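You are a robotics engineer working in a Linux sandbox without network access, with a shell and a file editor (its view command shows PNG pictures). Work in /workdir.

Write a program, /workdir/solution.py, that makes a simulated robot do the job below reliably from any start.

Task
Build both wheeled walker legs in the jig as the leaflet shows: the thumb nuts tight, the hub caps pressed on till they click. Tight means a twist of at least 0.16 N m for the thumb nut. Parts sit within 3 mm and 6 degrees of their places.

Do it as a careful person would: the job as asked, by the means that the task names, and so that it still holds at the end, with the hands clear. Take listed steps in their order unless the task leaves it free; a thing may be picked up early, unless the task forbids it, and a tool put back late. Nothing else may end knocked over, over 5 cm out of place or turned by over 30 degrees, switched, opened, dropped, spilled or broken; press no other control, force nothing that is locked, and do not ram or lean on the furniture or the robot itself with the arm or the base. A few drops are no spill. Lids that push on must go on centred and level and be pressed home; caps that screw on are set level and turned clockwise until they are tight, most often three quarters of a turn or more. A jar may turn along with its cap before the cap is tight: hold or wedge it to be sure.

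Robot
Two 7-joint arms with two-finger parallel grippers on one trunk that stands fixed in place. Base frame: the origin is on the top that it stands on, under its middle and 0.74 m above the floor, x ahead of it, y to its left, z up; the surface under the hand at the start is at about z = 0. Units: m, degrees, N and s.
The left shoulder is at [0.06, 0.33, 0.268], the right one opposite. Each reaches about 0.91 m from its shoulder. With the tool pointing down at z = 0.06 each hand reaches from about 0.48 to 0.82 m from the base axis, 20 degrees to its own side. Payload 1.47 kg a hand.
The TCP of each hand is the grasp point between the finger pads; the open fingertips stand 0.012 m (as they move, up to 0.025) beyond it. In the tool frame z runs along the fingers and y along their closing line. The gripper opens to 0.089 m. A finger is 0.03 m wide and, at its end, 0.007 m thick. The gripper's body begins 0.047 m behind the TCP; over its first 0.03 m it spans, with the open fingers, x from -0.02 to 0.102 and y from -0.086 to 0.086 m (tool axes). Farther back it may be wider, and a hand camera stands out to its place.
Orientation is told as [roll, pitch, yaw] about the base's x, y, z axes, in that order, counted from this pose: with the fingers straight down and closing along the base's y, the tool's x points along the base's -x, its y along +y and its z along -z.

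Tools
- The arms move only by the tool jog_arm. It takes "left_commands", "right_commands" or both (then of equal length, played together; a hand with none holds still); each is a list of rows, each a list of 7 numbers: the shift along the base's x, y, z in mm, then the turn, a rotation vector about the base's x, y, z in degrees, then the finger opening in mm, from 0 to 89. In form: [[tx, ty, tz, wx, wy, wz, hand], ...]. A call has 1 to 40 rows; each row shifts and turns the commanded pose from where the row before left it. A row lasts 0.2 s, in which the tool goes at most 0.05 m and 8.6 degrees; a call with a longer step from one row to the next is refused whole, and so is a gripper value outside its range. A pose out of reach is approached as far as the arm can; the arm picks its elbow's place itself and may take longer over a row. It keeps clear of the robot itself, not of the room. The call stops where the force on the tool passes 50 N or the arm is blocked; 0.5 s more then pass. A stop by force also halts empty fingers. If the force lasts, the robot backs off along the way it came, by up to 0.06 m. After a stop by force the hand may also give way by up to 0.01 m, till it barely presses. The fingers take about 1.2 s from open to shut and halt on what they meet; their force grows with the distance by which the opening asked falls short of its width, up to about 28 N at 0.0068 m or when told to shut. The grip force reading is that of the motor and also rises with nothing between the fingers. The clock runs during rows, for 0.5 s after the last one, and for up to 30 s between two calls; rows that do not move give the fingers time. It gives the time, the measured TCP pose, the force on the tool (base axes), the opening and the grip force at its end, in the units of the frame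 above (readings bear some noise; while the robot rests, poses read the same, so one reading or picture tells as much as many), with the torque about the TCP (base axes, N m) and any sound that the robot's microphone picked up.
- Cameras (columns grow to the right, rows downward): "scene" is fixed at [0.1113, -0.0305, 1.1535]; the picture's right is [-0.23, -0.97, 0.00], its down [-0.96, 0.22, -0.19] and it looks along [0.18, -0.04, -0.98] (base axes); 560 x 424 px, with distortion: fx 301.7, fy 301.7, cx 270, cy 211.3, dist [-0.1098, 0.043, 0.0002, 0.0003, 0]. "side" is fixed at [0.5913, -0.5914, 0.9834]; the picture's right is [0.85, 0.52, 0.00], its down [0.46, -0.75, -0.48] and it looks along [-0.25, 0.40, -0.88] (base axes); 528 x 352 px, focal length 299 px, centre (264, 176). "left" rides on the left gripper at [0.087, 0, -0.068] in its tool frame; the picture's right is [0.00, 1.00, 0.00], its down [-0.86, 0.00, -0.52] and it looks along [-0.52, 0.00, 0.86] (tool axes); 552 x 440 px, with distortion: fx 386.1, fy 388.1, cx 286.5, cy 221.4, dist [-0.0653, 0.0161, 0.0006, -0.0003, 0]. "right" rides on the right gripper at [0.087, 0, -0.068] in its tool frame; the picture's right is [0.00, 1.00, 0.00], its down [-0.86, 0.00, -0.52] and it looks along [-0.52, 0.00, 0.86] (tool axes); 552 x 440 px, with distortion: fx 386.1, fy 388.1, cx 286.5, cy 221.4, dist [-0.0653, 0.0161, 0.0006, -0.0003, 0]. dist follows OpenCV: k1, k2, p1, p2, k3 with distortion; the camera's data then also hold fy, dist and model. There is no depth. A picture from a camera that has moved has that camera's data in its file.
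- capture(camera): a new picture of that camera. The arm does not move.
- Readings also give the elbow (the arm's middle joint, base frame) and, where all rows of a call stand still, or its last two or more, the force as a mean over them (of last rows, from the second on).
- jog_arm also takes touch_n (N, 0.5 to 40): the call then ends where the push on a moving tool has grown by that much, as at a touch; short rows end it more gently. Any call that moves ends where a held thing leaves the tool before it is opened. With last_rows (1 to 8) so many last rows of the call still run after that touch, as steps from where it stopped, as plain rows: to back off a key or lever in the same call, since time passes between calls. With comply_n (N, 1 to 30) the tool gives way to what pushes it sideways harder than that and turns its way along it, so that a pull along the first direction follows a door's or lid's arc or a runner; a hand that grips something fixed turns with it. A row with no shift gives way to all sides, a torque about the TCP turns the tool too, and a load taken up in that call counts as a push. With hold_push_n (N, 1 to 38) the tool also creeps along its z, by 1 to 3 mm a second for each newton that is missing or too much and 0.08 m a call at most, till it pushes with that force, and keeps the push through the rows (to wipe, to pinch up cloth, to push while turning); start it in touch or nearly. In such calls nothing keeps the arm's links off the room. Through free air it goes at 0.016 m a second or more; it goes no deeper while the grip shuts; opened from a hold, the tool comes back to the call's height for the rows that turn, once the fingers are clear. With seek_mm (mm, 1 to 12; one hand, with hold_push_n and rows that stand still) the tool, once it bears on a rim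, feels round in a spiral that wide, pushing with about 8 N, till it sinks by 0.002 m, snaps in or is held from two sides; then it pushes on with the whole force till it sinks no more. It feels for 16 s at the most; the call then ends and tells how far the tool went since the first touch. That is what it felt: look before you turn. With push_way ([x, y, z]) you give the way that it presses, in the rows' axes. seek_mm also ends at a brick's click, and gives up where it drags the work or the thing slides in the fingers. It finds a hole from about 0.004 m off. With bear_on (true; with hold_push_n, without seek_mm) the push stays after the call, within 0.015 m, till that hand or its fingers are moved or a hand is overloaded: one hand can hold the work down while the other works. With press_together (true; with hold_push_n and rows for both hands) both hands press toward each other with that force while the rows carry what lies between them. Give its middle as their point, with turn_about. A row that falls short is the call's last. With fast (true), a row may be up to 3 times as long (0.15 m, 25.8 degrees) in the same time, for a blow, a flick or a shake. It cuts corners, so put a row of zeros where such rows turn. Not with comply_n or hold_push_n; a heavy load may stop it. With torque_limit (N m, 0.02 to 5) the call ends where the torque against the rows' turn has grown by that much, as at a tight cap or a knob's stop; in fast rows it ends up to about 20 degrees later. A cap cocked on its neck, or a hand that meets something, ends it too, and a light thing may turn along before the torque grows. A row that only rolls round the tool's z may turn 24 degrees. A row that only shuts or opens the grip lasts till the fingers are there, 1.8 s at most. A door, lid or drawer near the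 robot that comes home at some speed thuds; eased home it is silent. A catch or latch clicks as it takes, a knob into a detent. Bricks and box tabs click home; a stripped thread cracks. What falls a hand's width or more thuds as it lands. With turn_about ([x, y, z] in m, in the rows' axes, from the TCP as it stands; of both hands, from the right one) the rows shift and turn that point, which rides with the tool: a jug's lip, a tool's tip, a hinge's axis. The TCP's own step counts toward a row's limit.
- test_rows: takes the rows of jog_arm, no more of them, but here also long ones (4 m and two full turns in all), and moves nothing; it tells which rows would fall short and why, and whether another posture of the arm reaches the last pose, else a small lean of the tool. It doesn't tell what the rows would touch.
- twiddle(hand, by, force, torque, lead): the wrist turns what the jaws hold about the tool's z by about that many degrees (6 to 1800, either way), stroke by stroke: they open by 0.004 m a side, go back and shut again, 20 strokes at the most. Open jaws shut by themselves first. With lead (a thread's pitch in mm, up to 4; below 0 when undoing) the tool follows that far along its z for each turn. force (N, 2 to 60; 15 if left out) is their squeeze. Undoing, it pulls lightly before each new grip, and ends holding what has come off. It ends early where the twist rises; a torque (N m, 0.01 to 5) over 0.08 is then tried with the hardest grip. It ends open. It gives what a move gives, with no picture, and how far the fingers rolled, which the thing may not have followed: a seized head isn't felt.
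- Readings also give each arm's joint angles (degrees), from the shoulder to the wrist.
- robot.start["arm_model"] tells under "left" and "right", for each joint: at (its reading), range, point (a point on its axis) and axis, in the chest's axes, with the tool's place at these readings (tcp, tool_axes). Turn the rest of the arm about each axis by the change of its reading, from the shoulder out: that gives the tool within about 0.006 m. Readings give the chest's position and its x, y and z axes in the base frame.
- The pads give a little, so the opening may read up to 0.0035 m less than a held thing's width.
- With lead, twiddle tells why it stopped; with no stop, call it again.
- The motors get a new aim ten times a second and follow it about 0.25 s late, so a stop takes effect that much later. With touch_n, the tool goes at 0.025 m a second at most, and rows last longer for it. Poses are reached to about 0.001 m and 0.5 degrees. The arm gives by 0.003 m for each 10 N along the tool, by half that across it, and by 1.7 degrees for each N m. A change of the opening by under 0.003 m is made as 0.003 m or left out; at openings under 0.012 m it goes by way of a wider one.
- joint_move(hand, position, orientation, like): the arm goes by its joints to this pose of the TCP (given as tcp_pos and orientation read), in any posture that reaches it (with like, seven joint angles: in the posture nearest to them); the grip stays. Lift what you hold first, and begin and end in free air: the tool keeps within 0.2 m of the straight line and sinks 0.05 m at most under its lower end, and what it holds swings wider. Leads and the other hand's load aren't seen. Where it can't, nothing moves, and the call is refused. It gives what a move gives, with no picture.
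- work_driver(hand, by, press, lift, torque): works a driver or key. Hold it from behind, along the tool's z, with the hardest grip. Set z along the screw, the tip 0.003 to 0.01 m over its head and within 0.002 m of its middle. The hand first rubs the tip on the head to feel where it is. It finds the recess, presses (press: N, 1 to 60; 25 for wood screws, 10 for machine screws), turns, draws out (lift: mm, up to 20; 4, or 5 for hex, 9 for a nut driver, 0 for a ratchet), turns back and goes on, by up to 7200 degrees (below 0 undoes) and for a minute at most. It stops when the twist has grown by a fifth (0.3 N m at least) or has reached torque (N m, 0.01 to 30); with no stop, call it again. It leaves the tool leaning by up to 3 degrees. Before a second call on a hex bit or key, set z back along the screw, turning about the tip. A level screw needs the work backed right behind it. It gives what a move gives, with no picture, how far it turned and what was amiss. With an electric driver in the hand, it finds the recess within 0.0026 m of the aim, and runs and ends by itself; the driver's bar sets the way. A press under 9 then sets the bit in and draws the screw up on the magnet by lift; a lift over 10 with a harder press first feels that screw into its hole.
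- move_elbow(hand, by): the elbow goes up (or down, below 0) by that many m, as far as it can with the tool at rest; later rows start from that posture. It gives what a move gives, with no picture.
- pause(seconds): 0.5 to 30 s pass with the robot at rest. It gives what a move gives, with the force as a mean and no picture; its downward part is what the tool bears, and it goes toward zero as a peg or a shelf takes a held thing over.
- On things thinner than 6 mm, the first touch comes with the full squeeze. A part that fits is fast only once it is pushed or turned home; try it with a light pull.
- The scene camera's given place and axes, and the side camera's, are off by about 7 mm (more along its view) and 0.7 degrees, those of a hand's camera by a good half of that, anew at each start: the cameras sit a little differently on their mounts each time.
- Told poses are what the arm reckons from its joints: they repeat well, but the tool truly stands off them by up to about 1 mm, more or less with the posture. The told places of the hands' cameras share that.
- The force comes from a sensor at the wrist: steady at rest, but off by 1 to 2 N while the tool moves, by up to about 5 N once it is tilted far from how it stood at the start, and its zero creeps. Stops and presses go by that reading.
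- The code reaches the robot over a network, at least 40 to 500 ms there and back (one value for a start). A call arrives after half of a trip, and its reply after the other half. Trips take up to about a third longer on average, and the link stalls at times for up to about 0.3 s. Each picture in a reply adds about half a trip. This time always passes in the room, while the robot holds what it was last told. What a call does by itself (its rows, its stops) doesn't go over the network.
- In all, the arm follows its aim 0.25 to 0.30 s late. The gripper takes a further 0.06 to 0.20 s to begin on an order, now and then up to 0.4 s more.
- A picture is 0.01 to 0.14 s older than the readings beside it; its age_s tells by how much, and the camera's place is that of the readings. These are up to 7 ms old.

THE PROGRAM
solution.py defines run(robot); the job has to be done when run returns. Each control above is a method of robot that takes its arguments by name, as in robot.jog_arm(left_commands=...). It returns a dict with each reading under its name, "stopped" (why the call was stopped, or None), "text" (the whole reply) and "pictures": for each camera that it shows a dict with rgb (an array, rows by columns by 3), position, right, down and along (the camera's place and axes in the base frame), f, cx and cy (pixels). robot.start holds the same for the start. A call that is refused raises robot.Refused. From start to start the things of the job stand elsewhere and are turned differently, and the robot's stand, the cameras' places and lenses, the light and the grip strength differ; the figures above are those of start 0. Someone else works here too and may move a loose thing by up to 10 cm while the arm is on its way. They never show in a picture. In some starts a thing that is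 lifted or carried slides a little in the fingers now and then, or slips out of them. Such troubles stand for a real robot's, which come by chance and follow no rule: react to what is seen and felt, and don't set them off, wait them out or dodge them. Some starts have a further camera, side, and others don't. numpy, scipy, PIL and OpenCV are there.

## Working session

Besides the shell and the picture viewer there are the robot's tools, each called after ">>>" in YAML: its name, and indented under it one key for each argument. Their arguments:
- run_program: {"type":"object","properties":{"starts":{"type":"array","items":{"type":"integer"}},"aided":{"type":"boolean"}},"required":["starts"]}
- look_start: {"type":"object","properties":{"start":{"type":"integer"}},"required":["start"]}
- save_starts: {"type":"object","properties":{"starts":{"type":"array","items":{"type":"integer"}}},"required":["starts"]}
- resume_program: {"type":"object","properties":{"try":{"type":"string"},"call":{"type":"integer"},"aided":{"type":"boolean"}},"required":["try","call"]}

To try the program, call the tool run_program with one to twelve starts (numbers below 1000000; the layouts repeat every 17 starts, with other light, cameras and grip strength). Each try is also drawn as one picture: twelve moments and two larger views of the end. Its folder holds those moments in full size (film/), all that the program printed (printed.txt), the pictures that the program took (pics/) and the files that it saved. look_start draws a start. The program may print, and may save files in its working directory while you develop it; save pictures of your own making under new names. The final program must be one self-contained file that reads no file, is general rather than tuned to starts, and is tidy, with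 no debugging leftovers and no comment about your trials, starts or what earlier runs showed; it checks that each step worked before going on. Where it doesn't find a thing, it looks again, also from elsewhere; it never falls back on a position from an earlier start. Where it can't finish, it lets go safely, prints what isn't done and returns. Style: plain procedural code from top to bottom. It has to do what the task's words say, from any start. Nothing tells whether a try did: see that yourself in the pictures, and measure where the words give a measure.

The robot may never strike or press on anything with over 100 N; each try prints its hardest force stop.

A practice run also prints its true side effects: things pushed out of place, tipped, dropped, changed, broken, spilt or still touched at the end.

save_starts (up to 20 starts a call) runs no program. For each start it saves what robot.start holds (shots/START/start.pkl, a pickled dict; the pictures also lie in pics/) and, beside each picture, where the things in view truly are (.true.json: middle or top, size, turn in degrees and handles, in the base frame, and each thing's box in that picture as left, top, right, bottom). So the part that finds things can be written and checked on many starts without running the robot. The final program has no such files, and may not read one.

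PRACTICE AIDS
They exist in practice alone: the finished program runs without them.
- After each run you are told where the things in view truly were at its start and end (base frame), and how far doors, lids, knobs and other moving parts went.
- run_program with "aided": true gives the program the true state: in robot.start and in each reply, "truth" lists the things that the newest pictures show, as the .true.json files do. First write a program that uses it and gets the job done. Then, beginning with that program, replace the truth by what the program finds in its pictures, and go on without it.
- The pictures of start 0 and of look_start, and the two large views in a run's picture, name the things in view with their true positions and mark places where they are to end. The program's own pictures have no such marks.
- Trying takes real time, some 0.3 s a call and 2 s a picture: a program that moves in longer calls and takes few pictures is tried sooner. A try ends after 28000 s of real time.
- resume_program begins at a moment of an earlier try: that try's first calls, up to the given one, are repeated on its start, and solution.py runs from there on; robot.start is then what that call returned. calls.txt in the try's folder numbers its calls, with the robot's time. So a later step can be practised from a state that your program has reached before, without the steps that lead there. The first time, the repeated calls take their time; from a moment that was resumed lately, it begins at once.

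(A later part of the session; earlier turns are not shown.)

```bash
cd /workdir; ls -t dev/t*.py | head -6; for f in $(ls -t dev/t*.py | head -5); do echo "## $f"; cat $f; done; cat dev/evalvis.py dev/evalrep.py
```

```text
dev/t34.py
dev/t33.py
dev/t32.py
dev/t31.py
dev/t30.py
dev/t29.py
## dev/t34.py
from offline import *
import glob
g=load('d_find.py','e_job.py')
globals().update({k:g[k] for k in ('on_thing','HOLES_X','pixels','project','in_plain_view','new_thing','refine')})
def sig(view, leg):
    stations = np.r_[-0.065, -0.040, HOLES_X]
    points = on_thing(leg, [[(x + along, 0, 0.0266) for along in (-0.007, 0, 0.007)] for x in stations])
    before, at, after = np.log(cv2.blur(view.rgb,(1,1))[0,0]*0+pixels(view.rgb, project(view, points)) + 4).transpose(1, 0, 2)
    seen = in_plain_view(view, points).all(1)
    dark = (np.minimum(before, after) - at).mean(1)
    rough = np.abs(before - after)[:2].mean(1).sum()
    return seen[:5].all(), dark[2:][seen[2:]].min(initial=9), rough, dark[:2].max()
out={k:[] for k in('true','flip','s+','s-')}
for d in sorted(glob.glob('/workdir/runs/013_*')):
    w=getstate(g,d+'/state_0.pkl')
    for f in sorted(glob.glob(d+'/view_*.pkl')):
        if int(f[-8:-4])>260: break
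        v=getview(g,f,w.mount)
        for t in v.truth:
            if t['name']=='walker leg' and t['foot_top_z'][0]==0 and t['tilt']==0:
                a=refine([v],new_thing('leg',[*t['centre'][:2],0],t['yaw']+90))
                if a.match<0.8 or a.seen<0.55: continue
                for k,h in (('true',a),('flip',new_thing('leg',on_thing(a,(0.07,0,0)),a.yaw+180)),('s+',new_thing('leg',on_thing(a,(0.025,0,0)),a.yaw)),('s-',new_thing('leg',on_thing(a,(-0.025,0,0)),a.yaw))):
                    out[k].append((*sig(v,h),v.tool_p[2]))
for k,o in out.items():
    o=np.array(o,float); n=len(o); o=o[o[:,0]==1]
    for low in (0,1):
        q=o[(o[:,4]<0.15)==low]
        if len(q): print(k,'low' if low else 'high',n,len(q),'dark',np.percentile(q[:,1],[0,2,10,90,100]),'rough',np.percentile(q[:,2],[0,2,10,50,90,98,100]),'darkplain',np.percentile(q[:,3],[0,10,90,100]))
## dev/t33.py
from offline import *
import glob,re
g=load('d_find.py','e_job.py')
ims=[]
for s,n,k,pocket in ((104,577,12,0.072),(104,645,13,-0.072),(116,551,12,0.072),(116,591,13,-0.072)):
    d=f'/workdir/runs/013_start{s}'; w=getstate(g,d+f'/state_{k}.pkl')
    fs=sorted(glob.glob(d+'/view_*.pkl')); f=f'{d}/view_{n:04d}.pkl'
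    v=getview(g,f,w.mount); print([t for t in v.truth if 'nut' in t['name']])
    a=g['find_axle']([v],pocket); nut=w.stacks[pocket][-1]; print(a.p,nut.p,g['axle_of'](pocket))
    foot=a.p+[0,0,nut.p[2]-0.012]
    sh=[c+foot for c,_ in g['LOOKS']['nut']]
    ims.append(draw(g,v,sh,4,(g['project'](v,foot+[0,0,0.008]),55)))
sheet(ims,4)
## dev/t32.py
from offline import *
import glob,re
from types import SimpleNamespace
g=load('d_find.py','e_job.py')
kind=sys.argv[1]
ims=[]
for d in sorted(glob.glob('/workdir/runs/013_*')):
    w=getstate(g,d+'/state_0.pkl'); cur=None
    for l in open(d+'/printed.txt'):
        m=re.match(r'\[(\d+) t\d+ r\d+\] (\w+) (left|right) high',l)
        if m: cur=m.group(2)
        m=re.match(r'\[(\d+) t\d+ r\d+\] gripped .* at (\[.*?\]) seen',l)
        if m and cur==kind: at=np.array(eval(m.group(2)))/1000
        m=m or re.match(r'\[(\d+) t\d+ r\d+\]    held',l)
        if m and cur==kind:
            v=getview(g,f'{d}/view_{int(m.group(1)):04d}.pkl',w.mount)
            grip=SimpleNamespace(thing=g['new_thing'](kind,[0,0,0]),at=at,axes=g['DOWN'])
            f=g['fit_held'](v,grip)
            sh=[(c@f.axes.T+f.at)@v.tool_R.T+v.tool_p for c,_ in g['LOOKS'][kind]]
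            im=draw(g,v,sh,2 if kind!='cap' else 1,(g['project'](v,sh[0].mean(0)),55 if kind!='cap' else 110))
            cv2.putText(im,f"{d[-3:]} {f.match:.2f} {np.round((f.at-at)*1000,1)}",(2,212),0,0.45,(255,255,255),1); ims.append(im)
print(len(ims)); sheet(ims[:32],8)
## dev/t31.py
from offline import *
g=load('d_find.py','e_job.py')
R=pickle.load(open('evalvis_a.pkl','rb'))
def crop(r,txt,z=0.005):
    d=r['f'].rsplit('/',1)[0]; w=getstate(g,d+'/state_0.pkl'); v=getview(g,r['f'],w.mount)
    c=g['project'](v,r['p']+[0,0,z]); im=draw(g,v,[],4,(c,22),mask=False); cv2.putText(im,txt,(2,170),0,0.45,(255,255,255),1); return im
A=[r for r in R if r['kind']=='spacer' and not r['ok'] and r['match']>0.55 and r['score']>0.7 and r['seen']>0.7][:20]
B=[r for r in R if r['kind']=='bearing' and r['ok'] and r['seen']>0.7 and (r['score']<0.72 or r['match']<0.6)][:30]
C=[r for r in R if r['kind']=='spacer' and r['ok'] and r['seen']>0.7][::10][:10]
sheet([crop(r,f"{r['kind'][:2]} {r['score']:.2f} {r['match']:.2f} r{r['range']:.2f}") for r in A+B+C],10)
print(len(A),len(B))
## dev/t30.py
from offline import *
import glob,re
g=load('d_find.py','e_job.py')
ims=[]
for d in sorted(glob.glob('/workdir/runs/013_*')):
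    s=int(d[-3:]); w=setup(g,s%17); L=w.leaflet; getstate(g,d+'/state_0.pkl')
    ns=[int(m) for m in re.findall(r'\[(\d+) t\d+ r\d+\] leaflet',open(d+'/printed.txt').read())]
    V=[getview(g,f'{d}/view_{n:04d}.pkl',w.mount) for n in ns]
    def shape(x): return np.array([[a,y,z] for a,z in ((0,x[5]),(x[3],x[4])) for y in (-x[6],x[6])])@g['spin'](x[2]).T+[x[0],x[1],0]
    x,seen,found=g['fit'](lambda x:[(v,shape(x),g['BRIGHT']) for v in V],[L.p[0],L.p[1],L.yaw,0.16,0.265,0.002,0.21],[0.005,0.005,1,0.03,0.01,0.002,0.002],(10,6,4,2.5,2))
    print(s,(x[:2]-L.p[:2])*1000,round(x[2]-L.yaw,1),x[3:],seen,found)
    ims.append(draw(g,V[0],[shape(x)]))
sheet(ims[:6],3)
from offline import *
import glob,os
from multiprocessing import Pool
os.environ['OMP_NUM_THREADS']='1'; cv2.setNumThreads(1)
g=load('d_find.py','e_job.py')
def things_of(v):
    return [g['new_thing'](NAME[t['name']],[*t['centre'][:2],t['foot_top_z'][0]],t['yaw']+(90 if 'leg' in t['name'] else 0)) for t in v.truth if t['name'] in NAME]
def one(d):
    s=int(d.split('start')[1]); w=setup(g,s%17); L=w.leaflet; boards=[t for t in w.things if t.kind=='board']; all0=list(w.things); getstate(g,d+'/state_0.pkl'); w.leaflet=L
    n0=pickle.load(open(d+'/state_0.pkl','rb'))[0]
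    out=[]
    for f in sorted(glob.glob(d+'/view_*.pkl')):
        v=getview(g,f,w.mount)
        if v.n>n0+60 or v.tool_p[2]<0.15: continue
        T=things_of(v)+(all0 if v.n<=n0 else [])
        w.things=boards
        for kind in sys.argv[2].split(','):
            if kind in('bearing','spacer'):
                C=[c for b in boards for k in(-1,0,1) for peg in [g['on_thing'](b,(k*0.058,0,0.02))] for c in g['spot'](v,kind,0.02,0.5,(peg[:2]-0.008,peg[:2]+0.008))[:1]]
            else: C=[c for c in g['spot'](v,kind,0.0,0.55) if g['on_table'](c.p) and not g['behind_leaflet'](v,c.p) and not g['over_jig'](c.p)]
            for c in C:
                r=g['refine']([v],c)
                t=min(T,key=lambda t:g['apart'](t.p,r.p)+0.003*(t.kind!=kind),default=None)
                ok=t is not None and t.kind==kind and g['apart'](t.p,r.p)<0.006 and (kind!='leg' or abs(g['wrap'](t.yaw-r.yaw))<5)
                out.append(dict(f=f,kind=kind,p=r.p,yaw=r.yaw,score=c.score,match=r.match,seen=r.seen,ok=ok,near=t and t.kind,d=t and g['apart'](t.p,r.p),range=np.linalg.norm(r.p-v.p)))
            for t in things_of(v):
                if t.kind==kind and g['shows'](v,t) and not g['over_jig'](t.p) and not any(o['f']==f and o['ok'] and o['kind']==kind and g['apart'](o['p'],t.p)<0.006 for o in out):
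                    out.append(dict(f=f,kind=kind,p=t.p,yaw=t.yaw,score=0,match=0,seen=1,ok=True,near=kind,d=0,range=np.linalg.norm(t.p-v.p)))
    return out
if __name__=='__main__':
    with Pool(2) as P: R=sum(P.map(one,sorted(glob.glob(f'/workdir/runs/{sys.argv[1]}*')),1),[])
    pickle.dump(R,open(f'/workdir/dev/evalvis_{sys.argv[3]}.pkl','wb'))
import pickle,sys,numpy as np
R=pickle.load(open(f'evalvis_{sys.argv[1]}.pkl','rb'))
for kind in dict.fromkeys(r['kind'] for r in R):
    K=[r for r in R if r['kind']==kind]
    acc=lambda r:r['score']>0.72 and r['match']>(0.85 if kind=='leg' else 0.6) and r['seen']>0.7
    ok=[r for r in K if r['ok']]
    print(f"== {kind}: true {len(ok)} accepted {sum(map(acc,ok))} unspotted {sum(r['score']==0 for r in ok)}; score pct",np.percentile([r['score'] for r in ok if r['score']],[2,10,50]).round(2),'match pct',np.percentile([r['match'] for r in ok if r['score']],[2,10,50]).round(2))
    bad=sorted([r for r in K if not r['ok'] and r['seen']>0.7],key=lambda r:-r['match']-r['score'])
    print('   false accepted',sum(map(acc,bad)),'of',len(bad))
    for r in bad[:int(sys.argv[2]) if len(sys.argv)>2 else 6]: print('   ',r['f'][-22:],r['p'].round(3),round(r['yaw']),f"score {r['score']:.2f} m {r['match']:.2f} s {r['seen']:.2f} near {r['near']} {r['d'] or 0:.3f} range {r['range']:.2f}")
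```

```bash
cd /workdir; for s in 107 113 102; do echo "#### $s"; grep -v "^\[.*press\|wrung" runs/013_start$s/printed.txt | cut -c1-260 | head -32; done
```

```text
#### 107
wall start 23:17:38
[58 t103 r194] leaflet [(np.float64(-0.01), 0.42, np.float64(0.9)), (np.float64(-0.01), 0.4, np.float64(0.92)), (np.float64(-0.01), 0.4, np.float64(0.9)), (np.float64(-0.0), 0.39, np.float64(0.92)), (np.float64(-0.01), 0.38, np.float64(0.91))] [[0.615, -0.01, 
[61 t106 r201] leaflet [(np.float64(-0.01), 0.42, np.float64(0.9)), (np.float64(-0.0), 0.38, np.float64(0.92)), (np.float64(-0.01), 0.38, np.float64(0.9)), (np.float64(0.1), 0.35, np.float64(0.9)), (np.float64(0.1), 0.33, np.float64(0.9))] [[0.615, -0.01, 0.13
[83 t158 r322] mounts {'left': ([-5.92, 1.66, 3.61], array([-0.1166,  0.2432,  0.6217])), 'right': ([-1.81, 3.9, 3.08], array([-0.0527, -0.4157,  0.6238]))} jig [339.86, -10.65, 0.0] -0.933507518558284 leaflet {'kind': 'leaflet', 'p': array([ 0.5028, -0.0137, 
[83 t158 r322] CHECKPOINT 0
[83 t158 r322] ===== 0 ('leg', 0.012, 0.072)
[88 t170 r346] moved {'kind': 'leg', 'p': array([ 0.2404, -0.1802, -0.    ]), 'yaw': 328.2077214061346, 'built': False, 'seen': np.float64(0.7176470588235294), 'match': 1.0}
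[94 t179 r367] leg left high [240.51, -180.43, -0.0] 328.19 low [0.39, -0.09, -0.0] m0.99 s0.80 both [0.27, -0.03, -0.27] m0.99 true [0.241, -0.18] z[0.0, 0.09] tilt 0 yaw -122.0
[99 t188 r386] gripped 0.0248 26.9 at [9.8, 0.0, 30.29] seen [0.31, 0.18, -0.0] 0.76
[104 t197 r408]    held [0.18, 0.2, 0.02] 0.76 [ 0.    0.28 -0.  ]
[107 t203 r418] leg down [-0.46, 0.28, 9.73] [-0.1  0.5 -2.1] [-0.08, -0.01, 0.0]
[110 t206 r424]    held [0.14, -0.09, -0.19] 0.86 [ 0.    0.57 -0.  ]
[113 t214 r444] leg down [-0.48, 0.65, 0.24] [-0.2  1.2 -1.8] [0.06, 0.01, 0.19]
[118 t220 r457] leg in place? [-0.46, -0.41, -0.0] 0.65 m1.00 s0.77 true [0.341, 0.061] z[0.012, 0.102] tilt 0 yaw -90.0
[118 t220 r457] CHECKPOINT 1
[118 t220 r457] ===== 1 ('leg', 0.012, -0.072)
[124 t229 r477] leg right high [495.1, -434.93, -0.0] 286.7 low [-0.14, 0.11, -0.0] m1.00 s0.80 both [-0.13, 0.15, -0.15] m1.00 true [0.495, -0.435] z[0.0, 0.09] tilt 0 yaw -162.0
[129 t239 r494] gripped 0.0248 27.5 at [10.33, 0.0, 30.12] seen [-0.13, 0.87, 0.15] 0.51
[135 t250 r518]    held [-0.1, 0.86, 0.11] 0.5 [ 0.   -0.34  0.  ]
[141 t271 r568] put aside leg [369.86, -250.65, 0.0] foot [370.06, -250.34, -0.02]
[150 t283 r595] leg right high [369.82, -250.55, -0.0] 339.21 low [0.37, -0.12, -0.0] m1.00 s0.80 both [0.28, -0.08, -0.2] m0.96 true [0.37, -0.251] z[0.0, 0.09] tilt 0 yaw -110.0
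[155 t292 r613] gripped 0.0248 26.9 at [9.24, 0.0, 29.69] seen [-0.24, 0.94, 0.05] 0.51
[160 t301 r632]    held [-0.22, 0.96, 0.07] 0.5 [ 0.   -0.41  0.  ]
[166 t322 r689] put aside leg [429.86, -310.65, 0.0] foot [430.44, -310.57, 0.02]
[175 t335 r716] leg right high [429.74, -310.6, -0.0] 298.96 low [0.1, -0.14, -0.0] m1.00 s0.80 both [0.07, -0.07, -0.17] m1.00 true [0.43, -0.311] z[0.0, 0.09] tilt 0 yaw -150.0
[180 t343 r735] gripped 0.0248 26.7 at [9.98, 0.0, 30.0] seen [-0.29, 0.9, 0.07] 0.51
[185 t351 r757]    held [-0.09, 0.91, 0.03] 0.5 [-0.   -0.52 -0.  ]
[191 t374 r815] put aside leg [429.86, -340.65, 0.0] foot [430.46, -340.02, 0.3]
[200 t387 r836] leg right high [430.19, -339.64, -0.0] 98.95 low [0.26, 0.14, -0.0] m1.00 s0.80 both [0.21, -0.03, -0.42] m1.00 true [0.43, -0.34] z[0.0, 0.09] tilt 0 yaw 10.0
[205 t396 r855] gripped 0.0248 26.9 at [10.13, -0.0, 30.15] seen [-0.32, 0.98, -0.26] 0.47
[210 t406 r884]    held [-0.15, 0.91, -0.32] 0.51 [ 0.    0.14 -0.  ]
[216 t429 r946] put aside leg [399.86, -280.65, 0.0] foot [399.84, -280.42, 0.15]
#### 113
wall start 23:17:18
[58 t98 r181] leaflet [(np.float64(-0.07), 0.41, np.float64(0.92)), (np.float64(-0.07), 0.4, np.float64(0.92)), (np.float64(-0.06), 0.39, np.float64(0.92)), (np.float64(-0.05), 0.39, np.float64(0.92)), (np.float64(-0.07), 0.39, np.float64(0.92))] []
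[61 t100 r187] leaflet [(np.float64(-0.05), 0.42, np.float64(0.92)), (np.float64(-0.06), 0.42, np.float64(0.92)), (np.float64(-0.07), 0.39, np.float64(0.91)), (np.float64(-0.07), 0.38, np.float64(0.92)), (np.float64(-0.07), 0.38, np.float64(0.91))] []
[121 t230 r477] mounts {'left': ([-0.16, -2.84, 3.82], array([-0.1249, -0.057 , -0.174 ])), 'right': ([3.05, 0.05, 1.02], array([-0.2916, -0.8093,  0.6454]))} jig [341.23, -9.94, 0.0] -0.7306081537893074 leaflet {'kind': 'leaflet', 'p': array([ 0.5082, -0.0075
[121 t230 r477] CHECKPOINT 0
[121 t230 r477] ===== 0 ('leg', 0.012, 0.072)
[128 t242 r504] leg left high [175.0, -156.9, -0.0] 167.93 low [-0.12, 0.27, -0.0] m0.98 s0.80 both [-0.02, 0.15, -0.26] m0.99 true [0.176, -0.157] z[0.0, 0.09] tilt 0 yaw 78.0
[133 t250 r519] gripped 0.025 18.8 at [9.68, 0.0, 31.07] seen [0.73, -0.08, -0.38] 0.75
[138 t260 r546]    held [0.28, -0.07, -0.39] 0.89 [ 0.    0.49 -0.  ]
[141 t266 r560] leg down [-0.53, -0.71, 10.75] [-0.2 -0.4 -1.3] [-0.06, 0.0, 0.08]
[144 t268 r567]    held [0.18, -0.06, -0.31] 0.84 [ 0.    0.98 -0.  ]
[147 t274 r582] leg down [-0.52, -0.34, 8.43] [-0.4  0.2 -1.6] [-0.07, -0.05, 0.02]
[150 t277 r589]    held [0.45, -0.05, -0.37] 0.8 [ 0.    1.57 -0.  ]
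[153 t282 r603] leg down [-0.93, -0.39, 10.12] [-0.3  0.1 -1.7] [-0.02, -0.04, -0.01]
[160 t305 r652] put aside leg [581.23, 440.06, 0.0] foot [581.73, 439.83, -0.18]
[171 t322 r680] leg left high [263.78, -245.89, -0.0] 355.42 low [0.24, 0.42, -0.0] m0.99 s0.80 both [0.12, 0.35, -0.24] m0.95 true [0.264, -0.246] z[0.0, 0.09] tilt 0 yaw -95.0
[176 t330 r695] gripped 0.025 21.8 at [9.99, 0.0, 30.43] seen [0.62, -0.09, -0.35] 0.83
[181 t338 r715]    held [0.32, -0.09, -0.33] 0.84 [-0.    0.61  0.  ]
[184 t344 r729] leg down [-0.69, 0.17, 10.45] [-0.3  0.1 -1.9] [-0.08, -0.04, 0.03]
[187 t347 r736]    held [0.1, -0.06, -0.21] 0.83 [-0.   0.6  0. ]
[190 t352 r751] leg down [0.21, -0.26, 10.92] [-0.1 -0.1 -1.8] [-0.05, 0.0, 0.03]
[193 t355 r760]    held [0.18, -0.02, -0.12] 0.87 [-0.    0.46  0.  ]
[196 t360 r774] leg down [0.63, -0.01, 11.2] [ 0.   0.4 -1.5] [-0.09, 0.01, 0.02]
[202 t381 r824] put aside leg [311.23, -219.94, 0.0] foot [311.41, -220.26, 0.22]
[211 t393 r847] leg left high [310.64, -220.66, -0.0] 20.28 low [0.28, 0.18, 0.0] m1.00 s0.80 both [0.18, 0.13, -0.11] m1.00 true [0.312, -0.22] z[0.0, 0.09] tilt 0 yaw -70.0
[216 t401 r865] gripped 0.025 19.0 at [10.4, -0.0, 29.7] seen [0.67, -0.1, -0.09] 0.79
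[221 t410 r889]    held [0.3, -0.1, -0.09] 0.85 [-0.    0.58  0.  ]
[224 t416 r903] leg down [-0.21, -0.19, 11.05] [ 0.1 -0.3 -1.4] [0.0, 0.09, 0.04]
[227 t418 r910]    held [0.06, -0.08, -0.13] 0.87 [-0.    0.39  0.  ]
[230 t425 r929] leg down [-0.77, -0.57, 4.93] [-1.5  0.4  1.6] [-0.09, 0.27, 0.01]
[233 t428 r936]    held [0.69, -0.13, -0.96] 0.83 [-0.    3.01  0.  ]
[236 t433 r949] leg down [0.23, -0.91, 12.0] [-0.3  0.4 -1.8] [-0.06, -0.02, 0.0]
#### 102
wall start 23:17:35
[59 t103 r188] leaflet [(np.float64(-0.17), 0.38, np.float64(0.98)), (np.float64(-0.17), 0.37, np.float64(0.98)), (np.float64(-0.15), 0.36, np.float64(1.0)), (np.float64(-0.17), 0.36, np.float64(0.98)), (np.float64(-0.15), 0.33, np.float64(1.0))] []
[62 t106 r194] leaflet [(np.float64(-0.17), 0.37, np.float64(0.98)), (np.float64(-0.16), 0.36, np.float64(1.0)), (np.float64(-0.15), 0.36, np.float64(1.0)), (np.float64(-0.17), 0.36, np.float64(0.98)), (np.float64(-0.15), 0.34, np.float64(0.98))] []
[119 t224 r465] mounts {'left': ([7.58, -1.79, -6.52], array([ 0.0958,  0.4604, -0.943 ])), 'right': ([-3.58, -0.9, 8.04], array([-0.1485, -0.217 , -0.1211]))} jig [389.49, -160.16, 0.0] 0.01777501667354659 leaflet {'kind': 'leaflet', 'p': array([ 0.5683, -0.1
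[119 t224 r465] CHECKPOINT 0
[119 t224 r465] ===== 0 ('leg', 0.012, 0.072)
[125 t236 r485] leg right high [386.04, -330.99, -0.0] 352.36 low [0.25, 0.14, -0.0] m1.00 s0.80 both [0.07, 0.15, -0.52] m1.00 true [0.386, -0.331] z[0.0, 0.09] tilt 0 yaw -98.0
[130 t243 r502] gripped 0.0247 21.4 at [9.4, 0.0, 29.97] seen [0.36, -0.2, -0.15] 0.89
[135 t251 r523]    held [0.18, -0.17, -0.16] 0.95 [-0.   -0.21 -0.  ]
[138 t259 r542] leg down [0.25, -0.3, -0.05] [ 0.1 -0.2 -1.7] [0.03, 0.01, 0.0]
[143 t265 r554] leg in place? [0.27, -0.08, -0.0] -0.14 m0.97 s0.80 true [0.39, -0.088] z[0.012, 0.102] tilt 0 yaw -90.0
[143 t265 r554] CHECKPOINT 1
[143 t265 r554] ===== 1 ('leg', 0.012, -0.072)
[149 t273 r569] leg right high [309.73, -399.11, -0.0] 0.17 low [0.15, 0.13, -0.0] m1.00 s0.80 both [-0.01, 0.12, -0.43] m1.00 true [0.31, -0.399] z[0.0, 0.09] tilt 0 yaw -90.0
[154 t281 r587] gripped 0.0247 21.7 at [10.13, 0.0, 29.63] seen [0.64, -0.12, -0.15] 0.98
[160 t291 r610]    held [0.29, -0.14, -0.18] 0.95 [-0.    0.12  0.  ]
[163 t299 r625] leg down [0.52, 0.61, -0.26] [ 0.  -0.2 -0.2] [-0.01, -0.23, -0.01]
[168 t306 r635] leg in place? [0.29, 0.2, -0.0] 0.11 m1.00 s0.80 true [0.39, -0.232] z[0.012, 0.102] tilt 0 yaw -90.0
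[168 t306 r635] CHECKPOINT 2
[168 t306 r635] ===== 2 ('spacer', 0.04, 0.072)
[176 t320 r661] spacer right high [440.4, 179.07, 20.0] 0.0 low [-0.1, -0.08, 0.0] m0.89 s1.00 both [0.18, 0.15, 0.4] m0.93 true [0.441, 0.179] z[0.02, 0.032] tilt 0 yaw -95.0
[181 t327 r672] gripped 0.0156 23.6 at [-0.59, -0.0, 28.6] seen [0.28, -0.07, -0.0] 0.81
[189 t338 r698]    held [-0.01, 0.06, 0.0] 0.46
[195 t357 r751] put aside spacer [239.49, 49.84, 0.0] foot [239.86, 50.54, 0.3]
[204 t370 r781] spacer right high [239.1, 49.92, -0.0] -0.0 low [0.34, 0.09, 0.0] m0.78 s1.00 both [0.26, 0.08, 0.0] m0.83 true [0.24, 0.05] z[0.0, 0.012] tilt 0 yaw -95.0
[209 t376 r793] gripped 0.016 22.1 at [-0.05, 0.0, 29.2] seen [0.3, -0.0, -0.0] 0.54
[217 t387 r819]    held [0.01, -0.04, 0.0] 0.38
[217 t387 r819] axle [-0.02, 0.22, 0.16] m0.93 s1.00 [274.71, -88.21, 11.84]
[220 t390 r828]    approach [-0.81, 0.31, 0.2] [-0.1 -0.1  0. ]
[221 t394 r840] entered [-0.36, 0.26, 90.9] [ 0.  -0.2  0. ]
[223 t401 r858] let go [-0.11, 0.01, -0.1] [ 0.  -0.1  0.3]
[228 t406 r870] spacer in place? [-0.62, 0.27, 0.0] -0.0 m0.68 s1.00 true [0.275, -0.088] z[0.04, 0.052] tilt 0 yaw -155.0
```

```bash
cd /workdir; grep -n -B6 -A3 "DROPPED" runs/01[13]_start*/printed.txt | cut -c1-230; for d in runs/013_*; do echo $d $(grep -c gripped $d/printed.txt) $(tail -3 $d/printed.txt | cut -c1-100 | head -2| tr '\n' ' '); done; ls runs/013_start108 | grep -v "^view\|^state"
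```

```text
runs/011_start1/printed.txt-1-[294 t451 r1085] ===== 4 ('bearing', 0.052, 0.072)
runs/011_start1/printed.txt-2-[301 t461 r1109] bearing left high [443.66, 361.83, 20.0] 0.0 low [-0.02, 0.3, 0.0] m1.00 s1.00 both [-0.1, -0.02, -0.36] m1.00 true [0.444, 0.362] z[0.02, 0.027] tilt 0 yaw -90.0
runs/011_start1/printed.txt-3-[306 t468 r1132] gripped 0.0216 27.4 at [0.21, -0.0, 26.76] seen [-0.15, -0.0, -0.0] 1.0
runs/011_start1/printed.txt-4-[307 t472 r1143]     jog_arm stopped: stopped in row 10 (left hand): the held thing left the tool; the commanded pose is now the {}
runs/011_start1/printed.txt:5:[307 t472 r1143] DROPPED [444.0, 361.8, 179.9]
runs/011_start1/printed.txt-6-[321 t492 r1191] bearing left high [443.37, 362.25, 20.0] 0.0 low [0.19, -0.3, 0.0] m0.98 s1.00 both [-0.03, 0.04, -0.33] m1.00 true [0.443, 0.362] z[0.02, 0.027] tilt 0 yaw -96.0
runs/011_start1/printed.txt-7-[326 t500 r1210] gripped 0.0221 27.2 at [0.39, -0.0, 26.73] seen [0.09, -0.04, -0.0] 0.99
runs/011_start1/printed.txt-8-[335 t515 r1262]    held [0.01, -0.01, 0.0] 1.0
--
runs/013_start103/printed.txt-11-[150 t310 r657] leg in place? [-0.17, -0.06, -0.0] -0.18 m0.95 s0.80 true [0.39, 0.012] z[0.012, 0.102] tilt 0 yaw -90.0
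runs/013_start103/printed.txt-12-[150 t310 r657] CHECKPOINT 1
runs/013_start103/printed.txt-13-[150 t310 r657] ===== 1 ('leg', 0.012, -0.072)
runs/013_start103/printed.txt-14-[156 t319 r677] leg right high [422.42, -298.76, -0.0] 2.88 low [0.59, 0.16, -0.0] m1.00 s0.80 both [0.45, 0.16, -0.3] m0.86 true [0.423, -0.298] z[0.0, 0.09] tilt 0 yaw -87.0
runs/013_start103/printed.txt-15-[161 t328 r696] gripped 0.0248 16.5 at [9.69, -0.0, 29.47] seen [-0.18, 0.16, -0.04] 1.0
runs/013_start103/printed.txt-16-[162 t331 r703]     jog_arm stopped: stopped in row 8 (right hand): the held thing left the tool; the commanded pose is now the {}
runs/013_start103/printed.txt:17:[162 t331 r703] DROPPED [412.6, -299.2, 123.7]
runs/013_start103/printed.txt-18-[173 t346 r738] leg right high [422.71, -313.6, -0.0] 356.2 low [0.52, -0.14, -0.0] m1.00 s0.60 both [0.4, -0.12, -0.36] m0.83 true [0.423, -0.313] z[0.0, 0.09] tilt 0 yaw -94.0
runs/013_start103/printed.txt-19-[178 t355 r756] gripped 0.0248 18.7 at [39.62, 0.0, 29.52] seen [0.01, 0.09, -0.22] 1.0
runs/013_start103/printed.txt-20-[183 t363 r780]    held [0.01, 0.08, -0.25] 1.0 [ 0.    0.06 -0.  ]
--
runs/013_start105/printed.txt-21-[152 t303 r605] CHECKPOINT 2
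runs/013_start105/printed.txt-22-[152 t303 r605] ===== 2 ('spacer', 0.04, 0.072)
runs/013_start105/printed.txt-23-[158 t314 r622] spacer right high [411.59, -258.96, 20.0] -0.0 low [-0.03, -0.19, 0.0] m0.87 s1.00 both [0.39, 0.3, 0.9] m0.92 true [0.412, -0.259] z[0.02, 0.032] tilt 0 yaw -92.0
runs/013_start105/printed.txt-24-[163 t321 r640] gripped 0.0151 17.1 at [-0.31, 0.0, 28.3] seen [-0.04, 0.06, -0.0] 0.72
runs/013_start105/printed.txt-25-[169 t333 r673]     SOUND ['heard: thud']
runs/013_start105/printed.txt-26-[169 t333 r673]     jog_arm stopped: stopped in row 3 (right hand): the held thing left the tool; the commanded pose is now the {'heard': 'thud'}
runs/013_start105/printed.txt:27:[169 t333 r673] DROPPED [225.5, 61.3, 152.4]
runs/013_start105/printed.txt-28-[195 t381 r763] spacer left high [432.25, 364.57, 20.0] -0.0 low [-0.0, -0.13, 0.0] m0.86 s1.00 both [0.31, -0.0, 0.48] m0.94 true [0.432, 0.364] z[0.02, 0.032] tilt 0 yaw -82.0
runs/013_start105/printed.txt-29-[200 t389 r781] gripped 0.0155 27.9 at [-0.46, -0.0, 28.92] seen [0.12, 0.05, -0.0] 0.49
runs/013_start105/printed.txt-30-[209 t404 r824]    held [0.02, -0.1, 0.0] 0.49
runs/013_start102 4 [228 t406 r870] ===== 3 ('spacer', 0.04, -0.072) [228 t406 r872] STUCK no spacer is within reach
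runs/013_start103 4 [315 t572 r1222] spacer right high [432.4, -429.13, 20.0] 0.0 low [1.67, 1.39, 0.0] m0.28 s1.00 both [316 t574 r1226] STUCK a spacer could not be fitted
runs/013_start104 15 [667 t1089 r3209] CHECKPOINT 14 [667 t1089 r3209] ALL DONE
runs/013_start105 4 [265 t509 r1041] REFUSED left [ -37. -104. -15. 149. -20. 134. 102.] [281 t538 r1095] STUCK a spacer cannot be found
runs/013_start107 13 [416 t841 r1899] put aside leg [429.86, -280.65, 0.0] foot [430.2, -280.63, 0.0] [418 t845 r1904] STUCK a leg could not be fitted
runs/013_start108 2 [165 t258 r584] REFUSED right [ 7. -24. -15. 138. 52. 15. -50.] [165 t258 r584] STUCK there is no free place to set a leg down
runs/013_start109 15 [698 t1176 r3210] CHECKPOINT 14 [698 t1176 r3210] ALL DONE
runs/013_start111 17 [804 t1632 r4493] CHECKPOINT 14 [804 t1632 r4493] ALL DONE
runs/013_start112 7 [336 t524 r1292] REFUSED left [ 77. -12. -17. 133. -55. 16. 27.] [336 t524 r1292] STUCK there is no free place to set a bearing down
runs/013_start113 12 [603 t1123 r2440] put aside leg [221.23, -219.94, 0.0] foot [220.86, -220.2, 0.07] [605 t1127 r2445] STUCK a leg could not be fitted
runs/013_start115 2 [259 t420 r892] leg right high [339.37, -271.01, 0.0] 20.0 low [-4.15, -1.49, -0.0] m1.00 s0.80 both [260 t422 r896] STUCK a leg could not be fitted
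runs/013_start116 14 [614 t980 r2698] CHECKPOINT 14 [614 t980 r2698] ALL DONE
calls.txt
film
film.png
pics
printed.txt
solution.py
```

```bash
cd /workdir/dev; python3 t32.py spacer
```

```text
34
```

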